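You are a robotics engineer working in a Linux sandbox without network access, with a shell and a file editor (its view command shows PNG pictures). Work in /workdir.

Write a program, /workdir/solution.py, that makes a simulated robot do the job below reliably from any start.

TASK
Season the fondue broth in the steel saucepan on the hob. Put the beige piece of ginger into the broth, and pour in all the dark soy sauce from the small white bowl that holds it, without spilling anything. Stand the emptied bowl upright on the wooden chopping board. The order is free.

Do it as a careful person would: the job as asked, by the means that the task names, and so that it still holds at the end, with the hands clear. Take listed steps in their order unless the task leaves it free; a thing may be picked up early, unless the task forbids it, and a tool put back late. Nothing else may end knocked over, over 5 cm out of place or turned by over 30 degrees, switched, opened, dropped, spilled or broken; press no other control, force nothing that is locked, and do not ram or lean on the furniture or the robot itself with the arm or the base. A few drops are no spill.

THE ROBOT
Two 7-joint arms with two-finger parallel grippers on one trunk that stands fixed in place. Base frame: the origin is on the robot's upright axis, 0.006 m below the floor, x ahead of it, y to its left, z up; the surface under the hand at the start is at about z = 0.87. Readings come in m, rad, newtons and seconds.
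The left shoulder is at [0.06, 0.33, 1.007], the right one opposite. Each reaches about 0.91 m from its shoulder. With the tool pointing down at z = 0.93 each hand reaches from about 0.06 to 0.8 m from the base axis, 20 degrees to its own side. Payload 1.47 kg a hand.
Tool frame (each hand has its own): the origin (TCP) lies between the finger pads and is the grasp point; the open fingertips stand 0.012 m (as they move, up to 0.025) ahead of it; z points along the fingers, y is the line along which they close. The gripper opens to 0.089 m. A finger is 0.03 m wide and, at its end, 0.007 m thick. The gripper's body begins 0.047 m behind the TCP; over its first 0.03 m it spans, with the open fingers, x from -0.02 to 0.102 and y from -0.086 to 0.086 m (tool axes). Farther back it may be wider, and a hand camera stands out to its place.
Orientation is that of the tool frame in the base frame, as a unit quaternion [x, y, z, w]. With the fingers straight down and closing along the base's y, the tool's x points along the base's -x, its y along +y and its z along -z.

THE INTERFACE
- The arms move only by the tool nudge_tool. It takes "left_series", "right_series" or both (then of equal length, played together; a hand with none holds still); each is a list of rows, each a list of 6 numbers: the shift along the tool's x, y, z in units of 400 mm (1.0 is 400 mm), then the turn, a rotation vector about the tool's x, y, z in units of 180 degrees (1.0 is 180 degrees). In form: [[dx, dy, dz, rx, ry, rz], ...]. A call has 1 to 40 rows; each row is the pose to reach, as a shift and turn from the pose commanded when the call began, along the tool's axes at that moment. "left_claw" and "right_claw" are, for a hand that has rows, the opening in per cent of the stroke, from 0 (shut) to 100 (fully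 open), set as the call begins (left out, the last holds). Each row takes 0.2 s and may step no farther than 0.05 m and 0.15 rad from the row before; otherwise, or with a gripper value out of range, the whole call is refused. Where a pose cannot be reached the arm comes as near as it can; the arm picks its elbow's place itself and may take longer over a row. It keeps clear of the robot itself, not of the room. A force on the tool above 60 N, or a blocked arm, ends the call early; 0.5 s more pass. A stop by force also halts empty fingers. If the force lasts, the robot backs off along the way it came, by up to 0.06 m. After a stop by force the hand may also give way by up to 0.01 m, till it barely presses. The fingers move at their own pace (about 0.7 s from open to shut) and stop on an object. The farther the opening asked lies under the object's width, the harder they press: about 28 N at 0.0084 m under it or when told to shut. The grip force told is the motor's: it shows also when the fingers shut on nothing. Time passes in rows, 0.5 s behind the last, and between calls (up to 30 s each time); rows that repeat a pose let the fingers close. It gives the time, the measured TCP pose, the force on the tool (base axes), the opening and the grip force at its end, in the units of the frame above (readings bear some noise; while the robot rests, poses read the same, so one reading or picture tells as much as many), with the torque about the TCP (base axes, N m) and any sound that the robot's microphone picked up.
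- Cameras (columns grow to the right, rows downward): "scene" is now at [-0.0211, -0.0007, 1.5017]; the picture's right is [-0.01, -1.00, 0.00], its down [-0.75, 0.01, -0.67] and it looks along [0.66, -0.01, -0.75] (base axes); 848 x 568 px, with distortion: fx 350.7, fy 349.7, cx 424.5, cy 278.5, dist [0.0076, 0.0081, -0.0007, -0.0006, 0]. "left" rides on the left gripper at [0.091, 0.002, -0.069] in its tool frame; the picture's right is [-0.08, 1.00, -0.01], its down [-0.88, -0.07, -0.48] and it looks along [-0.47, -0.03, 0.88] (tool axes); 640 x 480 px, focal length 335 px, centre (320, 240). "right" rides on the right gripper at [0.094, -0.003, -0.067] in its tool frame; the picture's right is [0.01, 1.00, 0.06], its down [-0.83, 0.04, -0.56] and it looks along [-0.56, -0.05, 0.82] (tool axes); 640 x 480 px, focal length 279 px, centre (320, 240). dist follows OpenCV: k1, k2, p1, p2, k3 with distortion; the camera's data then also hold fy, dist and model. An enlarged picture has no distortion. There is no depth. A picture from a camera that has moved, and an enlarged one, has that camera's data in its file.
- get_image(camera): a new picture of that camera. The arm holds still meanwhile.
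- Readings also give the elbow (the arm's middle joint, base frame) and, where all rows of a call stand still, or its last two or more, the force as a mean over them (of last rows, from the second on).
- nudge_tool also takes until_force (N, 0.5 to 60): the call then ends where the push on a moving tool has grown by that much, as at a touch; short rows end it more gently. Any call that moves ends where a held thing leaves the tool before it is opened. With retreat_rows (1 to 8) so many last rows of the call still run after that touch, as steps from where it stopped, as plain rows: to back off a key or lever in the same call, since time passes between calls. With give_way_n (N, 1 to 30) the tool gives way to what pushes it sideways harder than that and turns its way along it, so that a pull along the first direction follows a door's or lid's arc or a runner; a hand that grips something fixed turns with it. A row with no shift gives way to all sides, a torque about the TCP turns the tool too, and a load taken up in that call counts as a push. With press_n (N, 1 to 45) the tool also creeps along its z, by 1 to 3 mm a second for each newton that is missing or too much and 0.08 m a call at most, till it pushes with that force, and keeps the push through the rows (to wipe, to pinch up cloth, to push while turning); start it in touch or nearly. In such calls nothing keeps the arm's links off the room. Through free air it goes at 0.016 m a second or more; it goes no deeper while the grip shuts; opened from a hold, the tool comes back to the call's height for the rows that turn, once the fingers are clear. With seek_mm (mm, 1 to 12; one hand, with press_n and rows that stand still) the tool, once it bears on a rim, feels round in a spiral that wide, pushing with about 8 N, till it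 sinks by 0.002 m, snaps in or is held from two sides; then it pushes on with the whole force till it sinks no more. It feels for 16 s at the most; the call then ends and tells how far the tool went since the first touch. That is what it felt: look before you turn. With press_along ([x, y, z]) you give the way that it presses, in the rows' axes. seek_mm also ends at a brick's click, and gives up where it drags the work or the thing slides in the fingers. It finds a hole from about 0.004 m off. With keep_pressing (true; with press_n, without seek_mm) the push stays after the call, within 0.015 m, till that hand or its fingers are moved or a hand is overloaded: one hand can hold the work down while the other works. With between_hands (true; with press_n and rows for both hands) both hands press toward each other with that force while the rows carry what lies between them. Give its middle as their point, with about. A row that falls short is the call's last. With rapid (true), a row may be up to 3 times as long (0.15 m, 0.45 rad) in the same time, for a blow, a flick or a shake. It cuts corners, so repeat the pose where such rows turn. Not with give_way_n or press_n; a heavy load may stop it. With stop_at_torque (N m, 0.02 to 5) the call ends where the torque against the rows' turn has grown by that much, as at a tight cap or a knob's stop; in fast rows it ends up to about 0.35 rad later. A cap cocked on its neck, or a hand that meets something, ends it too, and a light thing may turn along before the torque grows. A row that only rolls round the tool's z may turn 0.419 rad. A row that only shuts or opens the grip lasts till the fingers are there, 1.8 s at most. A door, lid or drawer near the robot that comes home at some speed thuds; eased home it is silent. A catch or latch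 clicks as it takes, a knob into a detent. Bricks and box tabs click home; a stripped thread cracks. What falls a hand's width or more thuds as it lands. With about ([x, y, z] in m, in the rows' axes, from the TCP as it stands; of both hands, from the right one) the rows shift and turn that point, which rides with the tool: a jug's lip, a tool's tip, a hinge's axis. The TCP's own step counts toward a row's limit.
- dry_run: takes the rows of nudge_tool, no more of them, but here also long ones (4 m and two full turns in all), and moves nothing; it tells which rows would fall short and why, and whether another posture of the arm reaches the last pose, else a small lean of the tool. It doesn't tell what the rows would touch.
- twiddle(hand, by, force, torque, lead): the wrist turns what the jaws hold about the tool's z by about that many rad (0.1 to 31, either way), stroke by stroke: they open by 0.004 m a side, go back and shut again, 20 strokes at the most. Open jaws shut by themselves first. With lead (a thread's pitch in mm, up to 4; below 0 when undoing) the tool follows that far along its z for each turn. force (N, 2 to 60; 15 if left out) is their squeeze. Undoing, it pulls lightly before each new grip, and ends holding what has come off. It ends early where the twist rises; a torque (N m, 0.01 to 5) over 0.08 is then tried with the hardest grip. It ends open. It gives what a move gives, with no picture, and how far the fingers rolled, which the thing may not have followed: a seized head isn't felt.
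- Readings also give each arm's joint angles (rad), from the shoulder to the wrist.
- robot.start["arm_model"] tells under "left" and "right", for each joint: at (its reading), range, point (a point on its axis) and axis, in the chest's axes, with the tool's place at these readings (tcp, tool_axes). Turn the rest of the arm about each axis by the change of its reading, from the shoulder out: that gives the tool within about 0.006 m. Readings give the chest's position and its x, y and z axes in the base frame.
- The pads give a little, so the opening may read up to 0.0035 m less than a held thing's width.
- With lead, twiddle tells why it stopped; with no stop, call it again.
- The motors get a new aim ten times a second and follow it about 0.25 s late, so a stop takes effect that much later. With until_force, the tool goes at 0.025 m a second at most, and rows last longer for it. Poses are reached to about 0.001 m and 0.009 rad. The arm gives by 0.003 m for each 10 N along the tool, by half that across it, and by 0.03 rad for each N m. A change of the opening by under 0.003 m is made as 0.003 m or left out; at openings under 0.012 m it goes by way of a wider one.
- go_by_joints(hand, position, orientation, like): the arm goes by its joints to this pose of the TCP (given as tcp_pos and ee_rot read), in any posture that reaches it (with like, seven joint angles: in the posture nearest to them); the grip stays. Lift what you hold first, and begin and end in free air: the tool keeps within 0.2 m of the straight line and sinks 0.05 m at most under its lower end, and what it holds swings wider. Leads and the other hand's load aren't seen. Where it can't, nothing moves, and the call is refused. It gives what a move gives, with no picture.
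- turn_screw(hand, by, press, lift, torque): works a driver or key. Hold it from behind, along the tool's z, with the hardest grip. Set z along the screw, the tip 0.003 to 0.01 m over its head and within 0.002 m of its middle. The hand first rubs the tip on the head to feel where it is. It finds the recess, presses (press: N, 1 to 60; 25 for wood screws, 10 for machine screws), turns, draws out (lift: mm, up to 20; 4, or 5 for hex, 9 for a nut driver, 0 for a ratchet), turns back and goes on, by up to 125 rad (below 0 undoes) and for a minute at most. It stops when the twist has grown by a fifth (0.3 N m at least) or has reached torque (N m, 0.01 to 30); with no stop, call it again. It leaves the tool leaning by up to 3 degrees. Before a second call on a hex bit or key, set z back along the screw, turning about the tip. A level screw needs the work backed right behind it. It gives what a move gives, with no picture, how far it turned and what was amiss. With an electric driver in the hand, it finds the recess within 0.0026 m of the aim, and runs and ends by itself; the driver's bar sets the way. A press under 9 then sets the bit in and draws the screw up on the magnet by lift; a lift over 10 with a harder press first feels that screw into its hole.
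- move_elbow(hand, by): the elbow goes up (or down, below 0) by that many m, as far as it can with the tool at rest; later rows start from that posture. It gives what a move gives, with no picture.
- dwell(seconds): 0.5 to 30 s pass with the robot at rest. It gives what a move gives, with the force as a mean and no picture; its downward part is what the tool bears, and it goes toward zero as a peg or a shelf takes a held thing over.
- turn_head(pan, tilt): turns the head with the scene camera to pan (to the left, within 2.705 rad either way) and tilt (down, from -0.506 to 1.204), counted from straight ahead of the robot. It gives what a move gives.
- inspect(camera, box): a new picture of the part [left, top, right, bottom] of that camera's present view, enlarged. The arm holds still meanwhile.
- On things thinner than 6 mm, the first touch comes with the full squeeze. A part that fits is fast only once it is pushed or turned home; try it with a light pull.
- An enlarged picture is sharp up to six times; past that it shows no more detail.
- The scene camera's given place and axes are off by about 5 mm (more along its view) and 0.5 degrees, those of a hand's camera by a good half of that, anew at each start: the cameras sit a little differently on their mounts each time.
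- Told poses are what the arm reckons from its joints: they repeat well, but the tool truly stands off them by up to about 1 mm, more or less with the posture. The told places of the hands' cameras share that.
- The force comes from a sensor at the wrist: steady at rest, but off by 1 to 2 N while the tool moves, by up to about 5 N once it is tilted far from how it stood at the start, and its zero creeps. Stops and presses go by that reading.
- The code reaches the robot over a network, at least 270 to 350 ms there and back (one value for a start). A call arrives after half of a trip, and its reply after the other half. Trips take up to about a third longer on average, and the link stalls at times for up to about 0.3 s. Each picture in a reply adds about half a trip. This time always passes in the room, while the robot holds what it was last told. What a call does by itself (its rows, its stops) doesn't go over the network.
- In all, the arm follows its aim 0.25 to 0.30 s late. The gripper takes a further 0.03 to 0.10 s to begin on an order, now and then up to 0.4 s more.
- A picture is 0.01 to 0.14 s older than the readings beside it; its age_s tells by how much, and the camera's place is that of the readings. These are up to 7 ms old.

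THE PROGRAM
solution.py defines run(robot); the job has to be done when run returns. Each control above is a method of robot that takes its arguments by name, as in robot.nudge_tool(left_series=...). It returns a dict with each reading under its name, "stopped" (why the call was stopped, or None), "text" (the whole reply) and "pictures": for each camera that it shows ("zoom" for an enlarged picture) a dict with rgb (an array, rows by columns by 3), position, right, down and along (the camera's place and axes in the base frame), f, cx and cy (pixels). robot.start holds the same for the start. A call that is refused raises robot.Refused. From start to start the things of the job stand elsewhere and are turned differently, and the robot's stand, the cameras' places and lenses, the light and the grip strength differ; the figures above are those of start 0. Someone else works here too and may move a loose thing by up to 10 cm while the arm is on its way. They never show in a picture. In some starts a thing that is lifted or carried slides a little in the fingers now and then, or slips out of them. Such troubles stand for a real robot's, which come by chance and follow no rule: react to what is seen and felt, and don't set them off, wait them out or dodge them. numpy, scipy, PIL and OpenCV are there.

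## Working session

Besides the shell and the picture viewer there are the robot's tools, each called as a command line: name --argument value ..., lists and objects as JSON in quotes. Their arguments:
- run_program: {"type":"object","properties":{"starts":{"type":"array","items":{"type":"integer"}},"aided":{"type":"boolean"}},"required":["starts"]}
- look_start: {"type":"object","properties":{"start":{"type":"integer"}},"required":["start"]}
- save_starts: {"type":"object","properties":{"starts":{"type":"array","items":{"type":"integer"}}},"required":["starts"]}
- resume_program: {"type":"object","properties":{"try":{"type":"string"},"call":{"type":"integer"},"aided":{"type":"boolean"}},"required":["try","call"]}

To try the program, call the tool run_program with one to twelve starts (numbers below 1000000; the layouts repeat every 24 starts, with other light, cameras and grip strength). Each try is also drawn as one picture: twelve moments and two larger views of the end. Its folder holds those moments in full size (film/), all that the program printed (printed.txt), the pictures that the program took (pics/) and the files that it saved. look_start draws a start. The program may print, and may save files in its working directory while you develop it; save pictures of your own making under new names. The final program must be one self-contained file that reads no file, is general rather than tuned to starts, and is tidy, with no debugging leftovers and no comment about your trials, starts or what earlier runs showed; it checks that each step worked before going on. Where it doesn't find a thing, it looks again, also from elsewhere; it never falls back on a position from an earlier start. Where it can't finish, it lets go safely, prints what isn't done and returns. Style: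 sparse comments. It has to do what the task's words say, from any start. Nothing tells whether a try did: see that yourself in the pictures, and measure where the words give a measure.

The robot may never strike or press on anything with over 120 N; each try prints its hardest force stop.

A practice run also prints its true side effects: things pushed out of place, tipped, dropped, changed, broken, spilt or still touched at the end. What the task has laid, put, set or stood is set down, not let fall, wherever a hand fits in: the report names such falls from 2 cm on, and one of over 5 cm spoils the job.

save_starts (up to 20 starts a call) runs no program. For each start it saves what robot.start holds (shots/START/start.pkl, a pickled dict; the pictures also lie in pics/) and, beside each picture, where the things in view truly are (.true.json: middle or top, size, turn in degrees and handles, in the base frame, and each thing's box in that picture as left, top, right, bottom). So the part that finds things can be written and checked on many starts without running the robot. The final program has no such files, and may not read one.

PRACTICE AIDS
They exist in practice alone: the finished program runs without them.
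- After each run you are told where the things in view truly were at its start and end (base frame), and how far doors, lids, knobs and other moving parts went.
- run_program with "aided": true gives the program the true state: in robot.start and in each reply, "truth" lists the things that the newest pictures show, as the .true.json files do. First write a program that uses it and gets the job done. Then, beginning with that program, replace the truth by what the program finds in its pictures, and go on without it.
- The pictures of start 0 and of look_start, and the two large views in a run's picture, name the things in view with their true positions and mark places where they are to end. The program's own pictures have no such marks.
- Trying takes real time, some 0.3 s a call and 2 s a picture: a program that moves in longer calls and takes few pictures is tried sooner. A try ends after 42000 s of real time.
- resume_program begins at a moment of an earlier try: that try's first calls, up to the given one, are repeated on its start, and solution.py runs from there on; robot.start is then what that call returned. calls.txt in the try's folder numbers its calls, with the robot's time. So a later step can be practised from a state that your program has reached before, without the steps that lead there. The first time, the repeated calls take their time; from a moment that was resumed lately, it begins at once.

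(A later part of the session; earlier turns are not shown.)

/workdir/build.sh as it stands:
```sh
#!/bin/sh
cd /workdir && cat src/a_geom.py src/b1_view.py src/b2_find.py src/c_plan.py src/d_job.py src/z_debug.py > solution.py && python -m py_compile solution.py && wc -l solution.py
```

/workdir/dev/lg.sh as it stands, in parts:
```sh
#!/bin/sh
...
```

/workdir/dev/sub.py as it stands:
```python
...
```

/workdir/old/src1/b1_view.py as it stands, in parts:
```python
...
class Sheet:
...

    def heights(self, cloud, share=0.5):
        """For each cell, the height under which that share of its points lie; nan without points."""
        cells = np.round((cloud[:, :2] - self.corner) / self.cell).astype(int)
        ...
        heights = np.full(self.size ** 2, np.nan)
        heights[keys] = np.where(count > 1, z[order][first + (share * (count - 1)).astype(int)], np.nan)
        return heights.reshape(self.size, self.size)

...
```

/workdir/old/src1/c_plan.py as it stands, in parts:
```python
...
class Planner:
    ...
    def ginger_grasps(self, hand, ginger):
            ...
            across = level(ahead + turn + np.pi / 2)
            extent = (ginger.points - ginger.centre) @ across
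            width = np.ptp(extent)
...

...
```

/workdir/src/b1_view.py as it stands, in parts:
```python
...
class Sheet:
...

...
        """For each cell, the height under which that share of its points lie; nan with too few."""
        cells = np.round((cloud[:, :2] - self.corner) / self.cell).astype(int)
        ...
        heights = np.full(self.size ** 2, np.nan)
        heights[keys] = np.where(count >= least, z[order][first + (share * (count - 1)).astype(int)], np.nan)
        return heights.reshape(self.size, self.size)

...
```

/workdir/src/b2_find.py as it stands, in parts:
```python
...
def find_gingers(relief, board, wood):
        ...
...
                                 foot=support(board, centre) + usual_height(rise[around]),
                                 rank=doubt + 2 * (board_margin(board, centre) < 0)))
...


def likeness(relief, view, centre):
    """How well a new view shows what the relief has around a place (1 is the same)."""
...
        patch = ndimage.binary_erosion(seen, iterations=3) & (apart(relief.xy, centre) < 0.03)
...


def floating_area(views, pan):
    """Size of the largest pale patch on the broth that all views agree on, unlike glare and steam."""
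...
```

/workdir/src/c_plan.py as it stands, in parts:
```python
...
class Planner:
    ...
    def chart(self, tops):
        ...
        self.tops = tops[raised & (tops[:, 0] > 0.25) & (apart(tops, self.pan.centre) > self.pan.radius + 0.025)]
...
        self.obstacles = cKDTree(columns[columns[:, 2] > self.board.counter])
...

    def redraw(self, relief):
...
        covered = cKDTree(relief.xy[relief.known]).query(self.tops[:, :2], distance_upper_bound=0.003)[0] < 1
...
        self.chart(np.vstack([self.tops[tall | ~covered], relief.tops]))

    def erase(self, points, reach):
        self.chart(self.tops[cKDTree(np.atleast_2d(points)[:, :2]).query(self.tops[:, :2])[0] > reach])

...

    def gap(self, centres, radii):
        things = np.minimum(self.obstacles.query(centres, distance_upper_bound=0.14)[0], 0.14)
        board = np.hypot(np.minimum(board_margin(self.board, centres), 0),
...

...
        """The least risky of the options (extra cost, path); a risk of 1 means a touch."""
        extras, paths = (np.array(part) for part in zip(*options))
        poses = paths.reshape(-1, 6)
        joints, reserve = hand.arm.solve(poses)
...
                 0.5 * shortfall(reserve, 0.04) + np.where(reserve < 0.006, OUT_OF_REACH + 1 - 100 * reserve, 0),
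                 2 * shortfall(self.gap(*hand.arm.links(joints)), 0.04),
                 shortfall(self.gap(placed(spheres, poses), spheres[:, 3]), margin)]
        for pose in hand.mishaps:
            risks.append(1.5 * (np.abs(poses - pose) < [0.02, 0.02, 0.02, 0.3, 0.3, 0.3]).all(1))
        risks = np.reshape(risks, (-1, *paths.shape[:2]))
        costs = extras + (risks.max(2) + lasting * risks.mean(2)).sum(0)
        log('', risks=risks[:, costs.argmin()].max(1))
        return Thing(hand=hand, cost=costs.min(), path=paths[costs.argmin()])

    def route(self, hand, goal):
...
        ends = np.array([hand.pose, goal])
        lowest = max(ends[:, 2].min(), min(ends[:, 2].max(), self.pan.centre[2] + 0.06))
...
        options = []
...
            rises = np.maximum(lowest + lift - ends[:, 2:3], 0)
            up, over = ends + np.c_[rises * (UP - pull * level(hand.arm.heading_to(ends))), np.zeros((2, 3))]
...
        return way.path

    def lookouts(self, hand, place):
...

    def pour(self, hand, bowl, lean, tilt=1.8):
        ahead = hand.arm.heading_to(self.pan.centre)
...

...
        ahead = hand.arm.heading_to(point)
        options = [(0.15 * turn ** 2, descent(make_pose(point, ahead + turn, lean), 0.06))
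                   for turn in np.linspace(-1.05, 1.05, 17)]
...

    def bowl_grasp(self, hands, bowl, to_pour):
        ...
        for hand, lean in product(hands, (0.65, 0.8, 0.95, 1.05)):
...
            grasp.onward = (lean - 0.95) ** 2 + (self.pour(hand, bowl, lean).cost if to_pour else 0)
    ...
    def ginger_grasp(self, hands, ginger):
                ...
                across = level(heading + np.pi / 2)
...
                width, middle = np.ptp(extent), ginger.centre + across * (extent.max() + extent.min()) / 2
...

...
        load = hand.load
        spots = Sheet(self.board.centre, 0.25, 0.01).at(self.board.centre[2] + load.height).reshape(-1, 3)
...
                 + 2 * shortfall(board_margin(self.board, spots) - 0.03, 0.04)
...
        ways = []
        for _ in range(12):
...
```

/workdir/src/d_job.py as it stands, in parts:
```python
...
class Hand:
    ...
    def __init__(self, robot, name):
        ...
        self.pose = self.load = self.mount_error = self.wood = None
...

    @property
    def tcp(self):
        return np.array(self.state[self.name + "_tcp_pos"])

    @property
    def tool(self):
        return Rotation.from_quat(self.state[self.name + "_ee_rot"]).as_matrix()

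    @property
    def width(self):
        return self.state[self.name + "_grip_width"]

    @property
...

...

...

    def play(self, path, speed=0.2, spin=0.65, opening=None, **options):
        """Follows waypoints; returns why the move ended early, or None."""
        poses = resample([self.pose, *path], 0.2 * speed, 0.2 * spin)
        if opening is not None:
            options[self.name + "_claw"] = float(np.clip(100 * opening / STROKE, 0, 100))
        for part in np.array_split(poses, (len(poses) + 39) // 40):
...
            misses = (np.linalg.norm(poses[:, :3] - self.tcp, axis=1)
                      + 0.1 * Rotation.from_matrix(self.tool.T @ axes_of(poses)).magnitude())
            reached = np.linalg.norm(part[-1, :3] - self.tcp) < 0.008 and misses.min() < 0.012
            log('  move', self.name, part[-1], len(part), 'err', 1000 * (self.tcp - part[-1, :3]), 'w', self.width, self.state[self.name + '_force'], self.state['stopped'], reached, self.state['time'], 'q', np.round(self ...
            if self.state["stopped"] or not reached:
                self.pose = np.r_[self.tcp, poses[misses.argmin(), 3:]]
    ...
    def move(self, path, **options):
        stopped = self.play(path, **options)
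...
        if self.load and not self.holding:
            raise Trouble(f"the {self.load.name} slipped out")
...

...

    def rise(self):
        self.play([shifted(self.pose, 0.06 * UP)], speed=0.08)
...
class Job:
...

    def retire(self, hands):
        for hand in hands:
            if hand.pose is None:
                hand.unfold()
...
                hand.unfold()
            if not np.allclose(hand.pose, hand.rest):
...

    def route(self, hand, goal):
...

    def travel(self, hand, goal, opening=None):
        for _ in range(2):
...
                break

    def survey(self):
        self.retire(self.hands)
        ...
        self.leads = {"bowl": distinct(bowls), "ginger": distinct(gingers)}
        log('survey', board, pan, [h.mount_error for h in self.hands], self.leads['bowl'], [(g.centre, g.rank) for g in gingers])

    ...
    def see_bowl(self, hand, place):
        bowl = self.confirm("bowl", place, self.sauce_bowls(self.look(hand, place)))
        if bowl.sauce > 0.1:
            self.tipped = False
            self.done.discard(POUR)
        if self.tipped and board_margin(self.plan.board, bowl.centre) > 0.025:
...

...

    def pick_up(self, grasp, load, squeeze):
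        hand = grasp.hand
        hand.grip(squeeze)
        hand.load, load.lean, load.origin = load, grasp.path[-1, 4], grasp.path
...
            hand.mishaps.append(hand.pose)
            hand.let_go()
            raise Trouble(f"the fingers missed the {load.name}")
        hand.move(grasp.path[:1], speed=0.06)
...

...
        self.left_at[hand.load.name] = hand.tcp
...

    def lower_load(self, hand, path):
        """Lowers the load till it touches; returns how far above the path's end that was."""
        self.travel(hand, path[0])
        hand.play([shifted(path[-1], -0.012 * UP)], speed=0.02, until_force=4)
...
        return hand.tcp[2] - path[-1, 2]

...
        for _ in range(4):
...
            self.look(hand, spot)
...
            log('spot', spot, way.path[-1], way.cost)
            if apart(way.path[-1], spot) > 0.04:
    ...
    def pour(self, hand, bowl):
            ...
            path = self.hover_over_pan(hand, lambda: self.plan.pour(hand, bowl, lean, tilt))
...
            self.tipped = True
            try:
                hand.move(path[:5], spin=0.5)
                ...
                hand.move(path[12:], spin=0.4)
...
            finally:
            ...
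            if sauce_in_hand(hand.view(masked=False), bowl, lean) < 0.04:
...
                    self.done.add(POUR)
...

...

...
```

```bash
cd /workdir && grep -n "doubt < 4" src/b2_find.py && python - <<'EOF'
def sub(p, *pairs):
    s=open(p).read()
    for a,b in zip(pairs[::2],pairs[1::2]):
        assert s.count(a)==1,(p,a,s.count(a))
        s=s.replace(a,b)
    open(p,'w').write(s)
open('dev/sub.py','w').write('''def sub(p, *pairs):
    s=open('/workdir/src/'+p).read()
    for a,b in zip(pairs[::2],pairs[1::2]):
        assert s.count(a)==1,(p,a,s.count(a))
        s=s.replace(a,b)
    open('/workdir/src/'+p,'w').write(s)
def between(p,a,b):
    s=open('/workdir/src/'+p).read();i=s.index(a)
    return s[i:s.index(b,i)]
''')
import sys;sys.path.insert(0,'dev')
from sub import *
sub('b2_find.py',
"""            gingers.append(Thing(centre=centre, points=points, width=extents.min(), doubt=doubt, rechecked=False,
""","""            gingers.append(Thing(centre=centre, shape=points - centre, width=extents.min(), rechecked=False,
""",
between('b2_find.py','def likeness','def floating_area'),
'''def likeness(relief, view, centre):
    """How well a new view shows what the relief has around a place (1 is the same)."""
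    scores = [0.0]
    for shift in product((-0.002, 0, 0.002), (-0.002, 0, 0.002), [0]):
        colours, seen = view.sample(relief.at(relief.z) + shift)
        patch = ndimage.binary_erosion(seen, iterations=3) & (apart(relief.xy, centre) < 0.03)
        greens = logs([relief.rgb[..., 1], np.where(seen, colours[..., 1], relief.rgb[..., 1])])
        if patch.sum() > 200:
            scores.append(np.corrcoef([(ndimage.gaussian_filter(green, 1) - ndimage.gaussian_filter(green, 6))[patch]
                                       for green in greens])[0, 1])
    return max(scores)


''')
sub('c_plan.py',
between('c_plan.py','        columns = np.vstack([self.tops','    def erase'),
'''        # Hollow things count as solid, so that no finger goes into them.
        sheet = Sheet(self.board.centre, 0.4, 0.005)
        heights = np.nan_to_num(sheet.heights(self.tops, 1, least=1))
        solid = ndimage.grey_closing(heights, footprint=sheet.radii(0.035) <= 0.035)
        tops = np.vstack([self.tops, sheet.at(solid)[solid > np.maximum(heights, self.board.centre[2] + 0.025)]])
        columns = np.vstack([tops - drop * UP for drop in np.arange(0, 0.3, 0.015)])
        self.obstacles = cKDTree(columns[columns[:, 2] > self.board.counter])
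        self.footprints = cKDTree(tops[:, :2])

    def redraw(self, relief):
        """Takes over what a close look shows, keeping the tall and glassy things that it can miss."""
        covered = cKDTree(relief.xy[relief.known]).query(self.tops[:, :2], distance_upper_bound=0.003)[0] < 1
        tall = self.tops[:, 2] > self.board.centre[2] + 0.027
        self.chart(np.vstack([self.tops[tall | ~covered], relief.tops]))

''',
between('c_plan.py','    def gap(','        things = np.minimum'),
'''    def room(self, points):
        """Distance to the nearest thing, seen from above."""
        return np.minimum(self.footprints.query(points[..., :2])[0], 1)

    def gap(self, centres, radii):
''',
between('c_plan.py','    def best(','    def pour('),
'''    def best(self, hand, options, spheres, margin, lasting=0, twist=0):
        """The least risky of the options (extra cost, path); a risk of 1 means a touch."""
        extras, paths = (np.array(part) for part in zip(*options))
        poses = paths.reshape(-1, 6)
        joints, reserve = hand.arm.solve(poses)
        # The arm turns over where it passes beside a straight wrist or an upright upper arm.
        twists = np.unwrap(np.insert(joints[:, 4].reshape(len(paths), -1), 0, twist, 1), period=np.pi)[:, 1:]
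        risks = [0.5 * shortfall(2.2 - np.abs(twists.ravel()), 1.2) + np.clip(0.3 - 2 * joints[:, 1], 0, 0.3),
                 0.5 * shortfall(reserve, 0.04) + np.where(reserve < 0.006, OUT_OF_REACH + 1 - 100 * reserve, 0),
                 2 * shortfall(self.gap(*hand.arm.links(joints)), 0.04),
                 shortfall(self.gap(placed(spheres, poses), spheres[:, 3]), margin)]
        for pose in hand.mishaps:
            risks.append(1.5 * (np.abs(poses - pose) < [0.02, 0.02, 0.02, 0.3, 0.3, 0.3]).all(1))
        risks = np.reshape(risks, (-1, *paths.shape[:2]))
        costs = extras + (risks.max(2) + lasting * risks.mean(2)).sum(0)
        log('', risks=risks[:, costs.argmin()].max(1))
        return Thing(hand=hand, cost=costs.min(), path=paths[costs.argmin()])

    def route(self, hand, goal):
        """Waypoints up, across and down, no higher than needed; a load goes round other things."""
        ends = np.array([hand.pose, goal])
        lowest = max(ends[:, 2].min(), min(ends[:, 2].max(), self.pan.centre[2] + 0.06))
        aside = np.cross(UP, goal[:3] - hand.pose[:3])
        lifts, bows = [0, 0.02, 0.04, 0.07, 0.1, 0.14, 0.19, 0.25, 0.32], [0, -0.3, 0.3] if hand.load else [0]
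        options = []
        for lift, pull, bow, straight in product(lifts, (0, 0.6), bows, (False, True)):
            rises = np.maximum(lowest + lift - ends[:, 2:3], 0)
            up, over = ends + np.c_[rises * (UP - pull * level(hand.arm.heading_to(ends))), np.zeros((2, 3))]
            across = np.linspace(up, over, 14)
            across[:, :3] += bow * np.outer(np.sin(np.linspace(0, np.pi, 14)), aside)
            if straight:
                across[:, 3] = hand.arm.heading_to(across)
            exposed = 3 * apart(up, over) * np.mean(self.room(across) < 0.035) if hand.load else 0
            extra = 2 * lift + 0.1 * pull + 0.3 * abs(bow) + 0.1 * straight + exposed
            options.append((extra, np.vstack([np.linspace(hand.pose, across[0], 5), across[1:-1],
                                              np.linspace(across[-1], goal, 5)])))
        way = self.best(hand, options, hand.spheres(), 0.025, lasting=0.7, twist=hand.joints[4])
        log('  route', way.cost, way.path[4], way.path[11], way.path[-5], RISKS[0])
        return way.path

    def lookouts(self, hand, place):
        """Three poses, a little apart, from which the camera sees a place past the hand and its load."""
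        ahead = hand.arm.heading_to(place)
        leans = [hand.load.lean] if hand.load and hand.load.full else [hand.pitch, 0.85]
        options = []
        for lean, turn, rise, short in product(leans, (-0.8, -0.4, 0, 0.4, 0.8), (0, 0.03, 0.07), (0, 0.04)):
            along, across = level(ahead + turn + np.array([0, np.pi / 2]))
            back = 0.18 * lean - 0.04 if hand.load else 0
            eye = [*place[:2], self.board.centre[2] + 0.225 + rise] - (back + short) * along
            pose = hand.camera_at(eye, ahead + turn, lean)
            extra = 0.5 * (lean - leans[0]) + 0.1 * turn ** 2 + 4 * (rise + short)
            options.append((extra, [shifted(pose, step) for step in (0.025 * across, -0.025 * across, -0.045 * along)]))
        return self.best(hand, options, hand.spheres(STROKE), 0.025)

''',
'''    def reach_down(self, hand, point, lean, opening):
''','''    def reach_down(self, hand, point, lean, *openings):
''',
"return self.best(hand, options, hand_spheres(opening), 0.012)","return self.best(hand, options, np.vstack([hand_spheres(opening) for opening in openings]), 0.012)",
"grasp = self.reach_down(hand, bowl.centre, lean, STROKE)","grasp = self.reach_down(hand, bowl.centre, lean, STROKE, 2 * bowl.radius)",
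"extent = (ginger.points - ginger.centre) @ across","extent = ginger.shape @ across",
between('c_plan.py','    def free_spot(','        ways = []'),
'''    def free_spot(self, hand, near, spared):
        """A way down with the hand's load to a clear spot of the board that leaves room round the spared things."""
        load = hand.load
        spots = Sheet(self.board.centre, 0.25, 0.01).at(self.board.centre[2] + load.height).reshape(-1, 3)
        costs = (2 * shortfall(self.room(spots) - BOWL_RADIUS, 0.03) + 3 * apart(spots, near)
                 + 2 * shortfall(board_margin(self.board, spots) - 0.03, 0.04)
                 + sum(shortfall(apart(spots, thing.centre) - 0.06, 0.07) for thing in spared))
''')
sub('d_job.py',
"""        self.mishaps = []
""","""        self.mishaps, self.stuck = [], False
""",
"""    @property
    def holding(self):""","""    @property
    def joints(self):
        return np.array(self.state[self.name + "_joint angles"])

    @property
    def weight(self):
        return -self.state[self.name + "_force"][2]

    @property
    def twisted(self):
        \"\"\"Whether the arm has turned over and may swing back with what it holds.\"\"\"
        return np.abs(self.joints[[0, 2, 4]]).max() > 1.8 and (not self.load or self.stuck and not self.load.full)

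    @property
    def holding(self):""",
between('d_job.py','    def play(','            misses = '),
'''    def rows(self, poses):
        turns = Rotation.from_matrix(self.tool.T @ axes_of(poses)).as_rotvec()
        return {self.name + "_series": np.c_[(poses[:, :3] - self.tcp) @ self.tool / 0.4, turns / np.pi].tolist()}

    def play(self, path, speed=0.2, spin=0.65, opening=None, **options):
        """Follows waypoints; returns why the move ended early, or None."""
        poses = resample([self.pose, *path], 0.2 * speed, 0.2 * spin)
        if opening is not None:
            options[self.name + "_claw"] = float(np.clip(100 * opening / STROKE, 0, 100))
        for part in np.array_split(poses, (len(poses) + 39) // 40):
            self.state = self.robot.nudge_tool(**self.rows(part), **options)
''',
"self.state['stopped'], reached, self.state['time'])","self.state['stopped'], reached, self.state['time'], 'q', np.round(self.joints, 1), [l for l in self.state['text'].split('\\n') if 'reach' in l or 'sound' in l or 'heard' in l] or '')",
"""        stopped = self.play(path, **options)
        if self.load""","""        stopped = self.play(path, **options)
        self.stuck = bool(stopped)
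        if self.load""",
between('d_job.py','    def retire(','    def survey('),
'''    def retire(self, hands):
        for hand in hands:
            if hand.pose is None:
                hand.unfold()
            elif hand.twisted:
                hand.play(self.route(hand, hand.rest))
                hand.unfold()
            if not np.allclose(hand.pose, hand.rest):
                hand.move(self.route(hand, hand.rest))

    def route(self, hand, goal):
        return self.plan.route(hand, goal) if self.plan else [goal]

    def travel(self, hand, goal, opening=None):
        for _ in range(2):
            self.retire(other for other in self.hands if other is not hand or hand.twisted)
            hand.move(self.route(hand, goal), speed=0.1 if hand.load else 0.2, opening=opening)
            if not hand.twisted:
                break

''',
"[(g.centre, g.doubt) for g in gingers]","[(g.centre, g.rank) for g in gingers]",
between('d_job.py','    def pick_up(','    def pour('),
'''    def approach(self, grasp, opening):
        self.travel(grasp.hand, grasp.path[0], opening)
        grasp.tare = grasp.hand.weight
        return grasp.hand

    def pick_up(self, grasp, load, squeeze):
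        hand = grasp.hand
        hand.grip(squeeze)
        hand.load, load.lean, load.origin = load, grasp.path[-1, 4], grasp.path
        self.mark(hand)
        if not hand.holding or hand.width > load.most_width:
            hand.mishaps.append(hand.pose)
            hand.let_go()
            raise Trouble(f"the fingers missed the {load.name}")
        hand.move(grasp.path[:1], speed=0.06)
        hand.wait(0.5)
        log('weight', hand.weight - grasp.tare)
        if hand.weight - grasp.tare > 2:
            hand.mishaps.append(grasp.path[-1])
            raise Trouble(f"something else came up with the {load.name}")

    def mark(self, hand):
        """Notes where the load is, to look there first once it has left the hand."""
        self.left_at[hand.load.name] = hand.tcp
        for lead in self.leads[hand.load.name][:1]:
            lead.centre = np.r_[hand.tcp[:2], lead.centre[2]]

    def lower_load(self, hand, path):
        """Lowers the load till it touches; returns how far above the path's end that was."""
        self.travel(hand, path[0])
        hand.play([shifted(path[-1], -0.012 * UP)], speed=0.02, until_force=4)
        self.mark(hand)
        return hand.tcp[2] - path[-1, 2]

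    def set_down(self, hand, near, spared=()):
        for _ in range(4):
            spot = self.plan.free_spot(hand, near, spared).path[-1, :3]
            self.look(hand, spot)
            way = self.plan.free_spot(hand, near, spared)
            log('spot', spot, way.path[-1], way.cost)
            if apart(way.path[-1], spot) > 0.04:
                continue
            if self.lower_load(hand, way.path) < 0.016 or not hand.holding:
                hand.let_go()
                return
            hand.mishaps.append(hand.pose)
            hand.rise()
        raise Trouble(f"there is no free spot for the {hand.load.name}")

''',
"""    def rise(self):""","""    def wait(self, seconds):
        self.state = self.robot.dwell(seconds=seconds)

    def rise(self):""",
"""            self.tipped = True
            try:""","""            if "fall short" in self.robot.dry_run(**hand.rows(path))["text"]:
                hand.mishaps.append(path[-1])
                raise Trouble("the pour is out of reach")
            self.tipped = True
            try:""",
"self.robot.dwell(seconds=2.5)","hand.wait(2.5)",
"""                if bowl.sauce > 0.1:
                    self.done.add(POUR)
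                return""","""                if hand.load.full:
                    self.done.add(POUR)
                hand.load.full = False
                return""",
"""        hand = grasp.hand
        self.travel(hand, grasp.path[0], STROKE)
""","""        hand = self.approach(grasp, STROKE)
""",
"opening=STROKE, least_width=squeeze + 0.001), squeeze)","""opening=STROKE, least_width=squeeze + 0.001, most_width=2 * bowl.radius + 0.003,
                                  full=not self.tipped), squeeze)""",
"""        bowl.centre = self.set_down(hand, bowl.centre if grasp.direct else BETWEEN_ARMS)
""","""        self.set_down(hand, bowl.centre if grasp.direct else BETWEEN_ARMS, self.leads["ginger"][:1])
""",
"self.see_bowl(hand, bowl.centre)\n",'self.see_bowl(hand, self.left_at["bowl"])\n',
"self.plan.erase(lead.points, 0.01)","self.plan.erase(lead.centre + lead.shape, 0.01)",
"(g.centre, g.doubt, g.width, g.foot)","(g.centre, g.rank, g.width, g.foot)",
"[g for g in self.gingers(hand, relief) if g.doubt < 2.4])","self.gingers(hand, relief))",
"self.plan.erase(ginger.points, 0.006)","self.plan.erase(ginger.centre + ginger.shape, 0.006)",
"""        hand = grasp.hand
        self.travel(hand, grasp.path[0], grasp.opening)
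""","""        hand = self.approach(grasp, grasp.opening)
""",
"opening=grasp.opening, least_width=0.012), 0)","""opening=grasp.opening, least_width=0.012,
                                  most_width=grasp.opening - 0.008, full=False), 0)""",
"""            self.leads["ginger"] = []
""","")
EOF
./build.sh; cd dev; cat > t21.py <<'EOF'
from lib import *
J=job_after_survey('../runs/009_start70');ims=[]
def draw(c):
    S=Sheet(c,0.15,0.002);P=J.plan.obstacles.data
    h=S.heights(P,1,least=1);h=ndimage.maximum_filter(np.nan_to_num(h),2);h[h==0]=np.nan
    return cv2.resize(hcol(h,0.86,0.98),(450,450),interpolation=0),S
for i in (16,21,25):
    lead=J.leads['bowl'][0];J.plan.erase(lead.centre,lead.radius+0.014)
    R=close_relief(J,i,lead.centre);t=time.time();J.plan.redraw(R);print('redraw',time.time()-t)
    b=J.sauce_bowls(R)[0];J.leads['bowl']=[b];J.plan.erase(b.centre,b.radius+0.008)
    t=time.time();g=J.plan.bowl_grasp(J.hands,b,True);print(b,g.path[-1],g.cost,g.onward,time.time()-t)
    im,S=draw(b.centre);sp=hand_spheres(STROKE)
    for c,r in zip(placed(sp,g.path[-1]),sp[:,3]):
        u=(S.size-(c[:2]-S.corner)/S.cell)*450/S.size
        if c[2]<0.97: cv2.circle(im,(int(u[1]),int(u[0])),int(r*1500),(255,255,255))
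    ims+=[cv2.resize(R.rgb[::-1,::-1,::-1],(450,450)),im]
mont(ims[::2]+ims[1::2],'v.png',3,450,['']*6)
EOF
cd .. && python - <<'EOF'
import sys;sys.path.insert(0,'dev')
from sub import *
sub('b1_view.py',"def heights(self, cloud, share=0.5):","def heights(self, cloud, share=0.5, least=2):","count > 1","count >= least","nan without points","nan with too few")
EOF
./build.sh; cd dev; python t21.py
```

```text
193:        if doubt < 4:
1221 solution.py
1221 solution.py
redraw 0.025485515594482422
namespace(centre=array([ 0.73 , -0.252,  0.91 ]), radius=0.03425, height=0.02930533590316764, sauce=0.5093770931011387, rank=-0.895003424750434) [ 0.73  -0.252  0.91  -0.934  0.8    0.   ] 0.2534683018604337 0.2656053087874954 2.133051872253418
redraw 0.027089357376098633
namespace(centre=array([ 0.748, -0.263,  0.916]), radius=0.033, height=0.03539999999999999, sauce=0.5135427952329361, rank=-0.89928224351671) [ 0.748 -0.263  0.916  1.147  0.65   0.   ] 0.8936405875708087 0.36630333636836343 2.1037278175354004
redraw 0.02841782569885254
namespace(centre=array([ 0.748, -0.263,  0.914]), radius=0.0335, height=0.033399999999999985, sauce=0.5098176718092566, rank=-0.8906580607096354) [ 0.748 -0.263  0.914  1.148  0.65   0.   ] 1.1915625240868826 0.3644494791237528 2.3918263912200928
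```

View /workdir/dev/v.png

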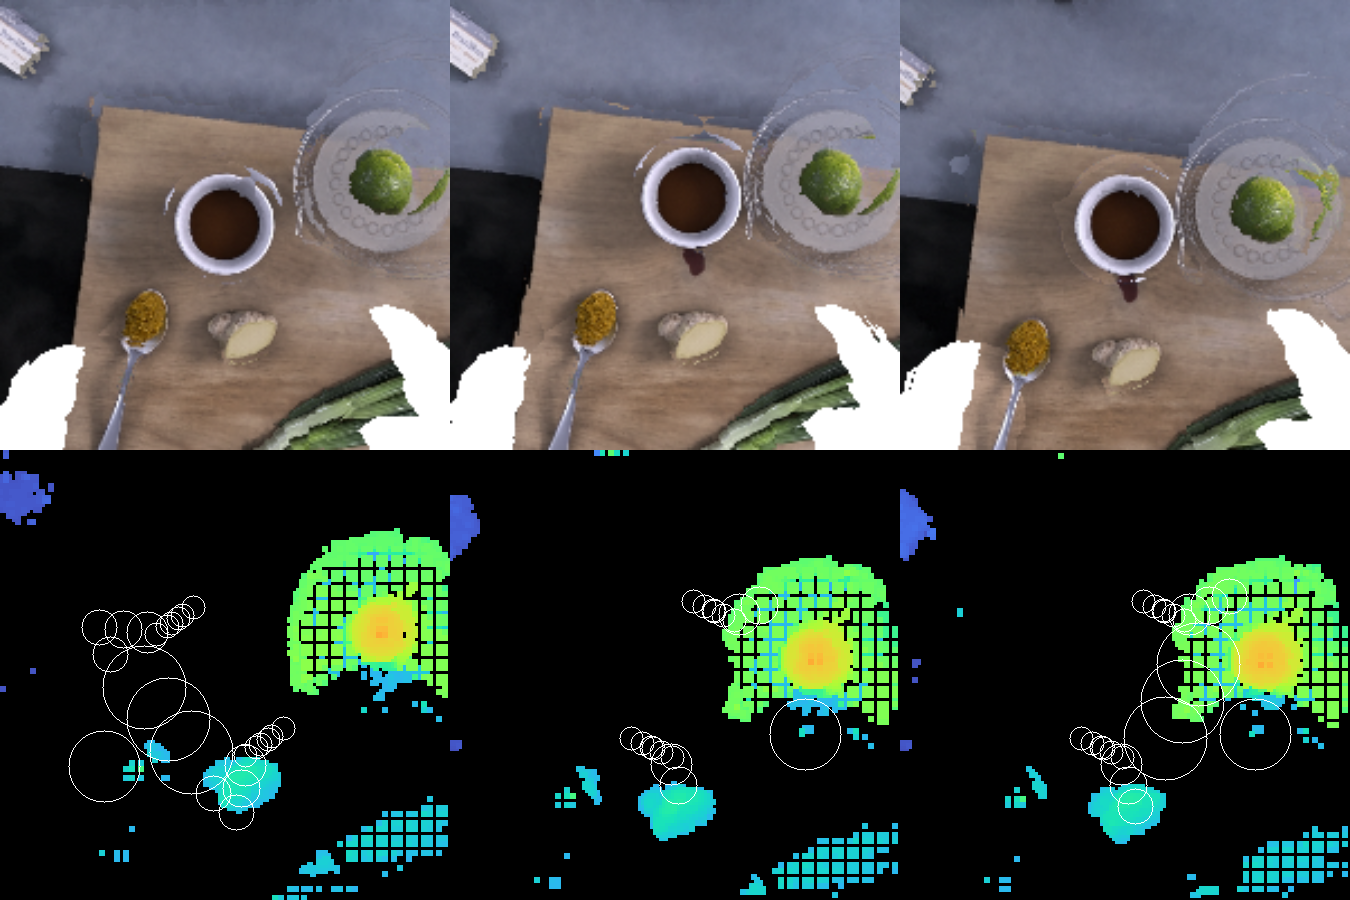

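```bash
cd /workdir && grep -l "held thing left" runs/*/*.txt; for r in 008_start13 009_start50 009_start68 009_start70 009_start71; do echo $r; dev/lg.sh $r | grep -B1 "held thing" | cut -c1-150; done; grep -h "held thing" runs/009_start70/log.txt | cut -c1-500; grep -B1 "held thing" runs/006_start13/*.txt | cut -c1-300
```

```text
runs/006_start13/log.txt
runs/008_start13/log.txt
runs/009_start50/log.txt
runs/009_start58/log.txt
runs/009_start68/log.txt
runs/009_start70/log.txt
runs/009_start71/log.txt
008_start13
 R [0.515 0.081 0.95 0.735 0.95 0. ] 9 e[0.5 0.269 0.235] w 0.066 [2.6, 0.7, 1.2] 89.8
 R [0.696 -0.154 0.991 -0.023 0.95 -0. ] 20 e[-165.7 216.369 -3.996] w 0.0559 [3.0, 0.4, 2.1] STOP 5 the held thing left th False 91.9
009_start50
 R [0.737 -0.167 0.888 0.237 0.95 0. ] 4 e[-0.0 0.201 0.077] w 0.0637 [-0.3, -0.4, -0.5] 106.5
 R [0.737 -0.167 0.948 0.237 0.95 0. ] 9 e[0.6 0.001 -14.423] w 0.0548 [-0.4, -0.5, -0.9] STOP 7 the held thing left th False 108.5
009_start68
 R [0.731 -0.046 0.915 0.4 0.95 0. ] 4 e[0.1 -0.35 -0.204] w 0.0668 [0.7, 1.4, 1.2] 102.7
 R [0.731 -0.046 0.975 0.4 0.95 0. ] 9 e[-0.0 0.45 -2.304] w 0.058 [0.3, 1.8, 1.5] STOP 8 the held thing left th True 105.0
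009_start70
 R [0.73 -0.252 0.91 -0.803 0.8 0. ] 4 e[-0.2 -0.247 0.822] w 0.0648 [-0.2, 0.3, -0.3] 108.2
 R [0.73 -0.252 0.97 -0.803 0.8 0. ] 9 e[0.1 -0.047 -7.478] w 0.0581 [-0.5, 0.2, -0.1] STOP 8 the held thing left th True 110.3
--
 R [0.631 0.025 0.991 0.53 0.352 1.91 ] 24 e[-0.5 0.245 -0.013] w 0.0633 [0.2, -0.2, -1.1] 181.5
 R [0.631 0.007 1.002 0.53 0.847 2.531] 24 e[3.4 11.295 -10.987] w 0.056 [0.1, 0.2, -0.3] STOP 9 the held thing left th False 184.2
009_start71
 R [0.739 -0.161 0.909 0.113 0.95 0. ] 4 e[0.1 -0.407 -0.058] w 0.0659 [-0.7, 0.1, 0.9] 103.3
 R [0.739 -0.161 0.969 0.113 0.95 0. ] 9 e[-0.6 -0.407 0.142] w 0.056 [-0.9, 0.0, 0.7] STOP 9 the held thing left th True 105.7
--
 R [0.738 -0.156 0.91 0.12 0.95 0. ] 4 e[-0.3 0.643 0.742] w 0.0655 [-0.9, 0.5, 1.1] 131.4
 R [0.738 -0.156 0.97 0.12 0.95 0. ] 9 e[0.3 -0.157 -0.258] w 0.056 [-1.0, 0.1, 0.5] STOP 9 the held thing left th True 133.9
  move right [ 0.73  -0.252  0.97  -0.803  0.8    0.   ] 9 err [ 0.115 -0.047 -7.478] w 0.0581 [-0.5, 0.2, -0.1] stopped in row 8 (right hand): the held thing left the tool; the commanded pose is now the measured one True 110.3
  move right [0.631 0.007 1.002 0.53  0.847 2.531] 24 err [  3.485  11.295 -10.987] w 0.056 [0.1, 0.2, -0.3] stopped in row 9 (right hand): the held thing left the tool; the commanded pose is now the measured one False 184.2
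runs/006_start13/log.txt-    q [ 0.902  0.405 -0.208  2.342 -0.12  -0.559  0.157] [ 0.736  0.394 -0.002  2.344  0.001 -0.547 -0.   ] [0.281] ['time: 63.7']
runs/006_start13/log.txt:move right [0.514 0.08  0.951 0.735 0.95  0.   ] 9 err [ 0.2  0.1 -0.1] w 0.0528 [2.6, 0.7, 2.0] stopped in row 9 (right hand): the held thing left the tool; the commanded pose is now the measured one
runs/006_start13/log.txt:    q [ 0.899  0.237 -0.202  2.346 -0.134 -0.396  0.147] [ 0.737  0.229 -0.002  2.347  0.001 -0.384 -0.001] [0.281] ['time: 66.2', 'stopped in row 9 (right hand): the held thing left the tool; the commanded pose is now the measured one']
```

```bash
cd /workdir && for r in runs/008* runs/009*; do echo -n "$(basename $r): "; grep '^  move' $r/log.txt | grep -o ' w [0-9.]*' | awk '{w=int($2*10000+0.5)/10; if (w>88) w="|"; if (w!=p) printf "%s ", w; p=w}' | cut -c1-230; echo; done
```

```text
008_start13: | 66 55.9 | 65.5 64.3 64.1 63.1 | 60 30 44.4 | 

008_start5: | 65.6 64.8 64.4 64 | 56.8 31.6 30.8 30 29.6 44.8 | 

009_start48: | 65.9 65.5 | 62.8 31.5 30.4 30 44.7 | 

009_start50: | 63.7 54.8 | 64.8 64.5 64 63.2 | 54.8 | 

009_start51: | 65.1 | 58.8 30.9 45.6 | 

009_start52: | 65.5 | 66.8 | 68.1 45.2 60.3 | 

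009_start55: | 63.6 63.2 62.8 62 | 58.8 34.4 49.6 | 

009_start57: | 63.5 | 54.7 30.8 46 | 

009_start58: | 66 65.6 65.2 | 72.1 47.6 0 72.1 | 56.8 31.2 30.8 45.6 | 

009_start62: | 68 67.5 66.4 65.9 64.8 | 56.8 32.3 31.2 46.1 | 

009_start67: | 65.2 | 50.7 | 58 31.6 46.8 | 

009_start68: | 66.8 58 | 66 | 60.1 35.6 34.8 49.9 | 

009_start70: | 64.8 58.1 | 73.1 68.9 69.3 64 63.3 56 | 56 30.4 44.8 | 

009_start71: | 65.9 56 | 65.5 56 | 65.5 65.2 | 58.7 | 
```

```bash
cd /workdir && python - <<'EOF'
import sys;sys.path.insert(0,'dev')
from sub import *
s=open('src/d_job.py').read()
if 'hand.wait(0.5)' in s:
    sub('d_job.py',"        hand.wait(0.5)\n","",
"""    def wait(self, seconds):
        self.state = self.robot.dwell(seconds=seconds)

""","","hand.wait(2.5)","self.robot.dwell(seconds=2.5)")
EOF
./build.sh; cd dev; cat > t22.py <<'EOF'
from lib import *
J=job_after_survey('../runs/009_start58')
b=J.leads['bowl'][0];J.plan.erase(b.centre,b.radius+0.014)
g=J.plan.bowl_grasp(J.hands,b,True);h=g.hand;print(h.name,g.path[-1],g.cost,g.onward)
def go(p):
    t=time.time();r=J.plan.route(h,p);print('route',r[4],r[11],r[-5],RISKS[0],len(resample([h.pose,*r],0.04,0.13)),round(time.time()-t,2));h.pose=p
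for p in J.plan.lookouts(h,b.centre).path: go(p)
go(g.path[0]);h.load=Thing(spheres=bowl_spheres(b,g.path[0,4]),lean=g.path[0,4],full=False,height=b.height,opening=STROKE)
go(J.plan.pour(h,b,g.path[0,4]).path[0]);w=J.plan.free_spot(h,b.centre,J.leads['ginger'][:1]);print(w.path[-1],w.cost)
for p in J.plan.lookouts(h,w.path[-1]).path: go(p)
go(w.path[0]);h.load=None
G=J.leads['ginger'][0];J.plan.erase(G.centre+G.shape,0.01);g=J.plan.ginger_grasp(J.hands,G);h=g.hand;print(h.name,g.path[-1],g.cost)
go(g.path[0]);h.load=Thing(spheres=np.array([[0,0,0.016,0.02]]));go(J.plan.dip(h,0.03).path[0])
EOF
python t22.py
```

```text
1217 solution.py
right [0.587 0.024 0.908 0.592 1.05  0.   ] 0.0 0.25615218150984953
route [ 0.34 -0.42  1.28 -0.3   0.42  0.  ] [ 0.458 -0.166  1.138 -0.251  0.509  0.   ] [ 0.559  0.051  1.016 -0.208  0.585  0.   ] [0.3 0.  0.  0. ] 19 0.08
route [ 0.559  0.051  0.996 -0.208  0.585  0.   ] [ 0.553  0.025  0.996 -0.208  0.585  0.   ] [ 0.548  0.002  0.996 -0.208  0.585  0.   ] [0. 0. 0. 0.] 5 0.1
route [ 0.548  0.002  0.996 -0.208  0.585  0.   ] [ 0.527  0.021  0.996 -0.208  0.585  0.   ] [ 0.509  0.036  0.996 -0.208  0.585  0.   ] [0. 0. 0. 0.] 5 0.1
route [ 0.509  0.036  0.996 -0.208  0.585  0.   ] [0.551 0.03  0.996 0.222 0.835 0.   ] [0.587 0.024 0.996 0.592 1.05  0.   ] [0.042 0.    0.    0.   ] 14 0.1
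route [0.587 0.024 1.016 0.592 1.05  0.   ] [ 0.685 -0.097  1.016  0.382  1.05  -0.   ] [ 0.768 -0.2    1.016  0.202  1.05  -0.   ] [0. 0. 0. 0.] 12 0.53
[0.707 0.108 0.908 0.727 1.05  0.   ] 0.9387057580565568
route [ 0.768 -0.2    1.016  0.202  1.05  -0.   ] [ 0.679 -0.059  1.016  0.414  0.8   -0.   ] [0.604 0.063 1.016 0.596 0.585 0.   ] [0. 0. 0. 0.] 12 0.52
route [0.613 0.07  0.996 0.596 0.585 0.   ] [0.628 0.047 0.996 0.596 0.585 0.   ] [0.641 0.028 0.996 0.596 0.585 0.   ] [0. 0. 0. 0.] 5 0.49
route [0.641 0.028 0.996 0.596 0.585 0.   ] [0.614 0.026 0.996 0.596 0.585 0.   ] [0.59  0.024 0.996 0.596 0.585 0.   ] [0. 0. 0. 0.] 5 0.49
route [0.59  0.024 0.996 0.596 0.585 0.   ] [0.653 0.069 0.996 0.666 0.835 0.   ] [0.707 0.108 0.996 0.727 1.05  0.   ] [0. 0. 0. 0.] 9 0.53
left [0.756 0.239 0.909 0.046 0.2   0.   ] 0.7596179753930712
route [0.34 0.42 1.28 0.3  0.42 0.  ] [0.546 0.325 1.138 0.163 0.302 0.   ] [0.723 0.243 1.016 0.046 0.2   0.   ] [0.3 0.  0.  0. ] 18 0.08
route [0.756 0.239 1.016 0.046 0.2   0.   ] [ 0.643  0.022  1.018 -0.305  0.593  0.   ] [ 0.766 -0.159  1.021 -0.606  0.93   0.   ] [0.    0.088 0.    0.   ] 17 0.36
```

```bash
cd /workdir/dev; cat > t23.py <<'EOF'
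from lib import *
ims=[];L=[]
for d in sys.argv[1:]:
    J=job_after_survey('../runs/'+d)
    lead=J.leads['bowl'][0];J.plan.erase(lead.centre,lead.radius+0.014)
    R=close_relief(J,16,lead.centre);J.plan.redraw(R)
    b=J.sauce_bowls(R)[0];J.plan.erase(b.centre,b.radius+0.008)
    g=J.plan.bowl_grasp(J.hands,b,True);h=g.hand
    h.load=Thing(spheres=bowl_spheres(b,g.path[0,4]),lean=g.path[0,4],full=False,height=b.height,opening=STROKE)
    w=J.plan.free_spot(h,b.centre,J.leads['ginger'][:1])
    B=J.plan.board;S=Sheet(B.centre,0.25,0.0025);P=J.plan.obstacles.data
    z=S.heights(P,1,least=1);z=ndimage.maximum_filter(np.nan_to_num(z),2);z[z==0]=np.nan
    im=hcol(z,B.centre[2]-0.02,B.centre[2]+0.1)
    rgb=S.colours([view(n,J.E[n.hand]) for n in J.N[:16]],B.centre[2])[0][::-1,::-1,::-1]
    im=cv2.resize(np.where(np.isnan(z)[::-1,::-1,None],rgb//2,im),(450,450),interpolation=0)
    for c,r,col in ((b.centre,b.radius,(255,255,255)),(w.path[-1],b.radius,(255,0,255))):
        u=(S.size-(c[:2]-S.corner)/S.cell)*450/S.size;cv2.circle(im,(int(u[1]),int(u[0])),int(r*900),col)
    ims.append(im);L.append(f'{d} {g.cost:.2f} {w.cost:.2f}')
mont(ims,'v.png',4,450,L)
EOF
time python t23.py $(cd ../runs; ls -d 009*)
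```

```text
real	2m3.683s
user	2m1.151s
sys	0m4.229s
```

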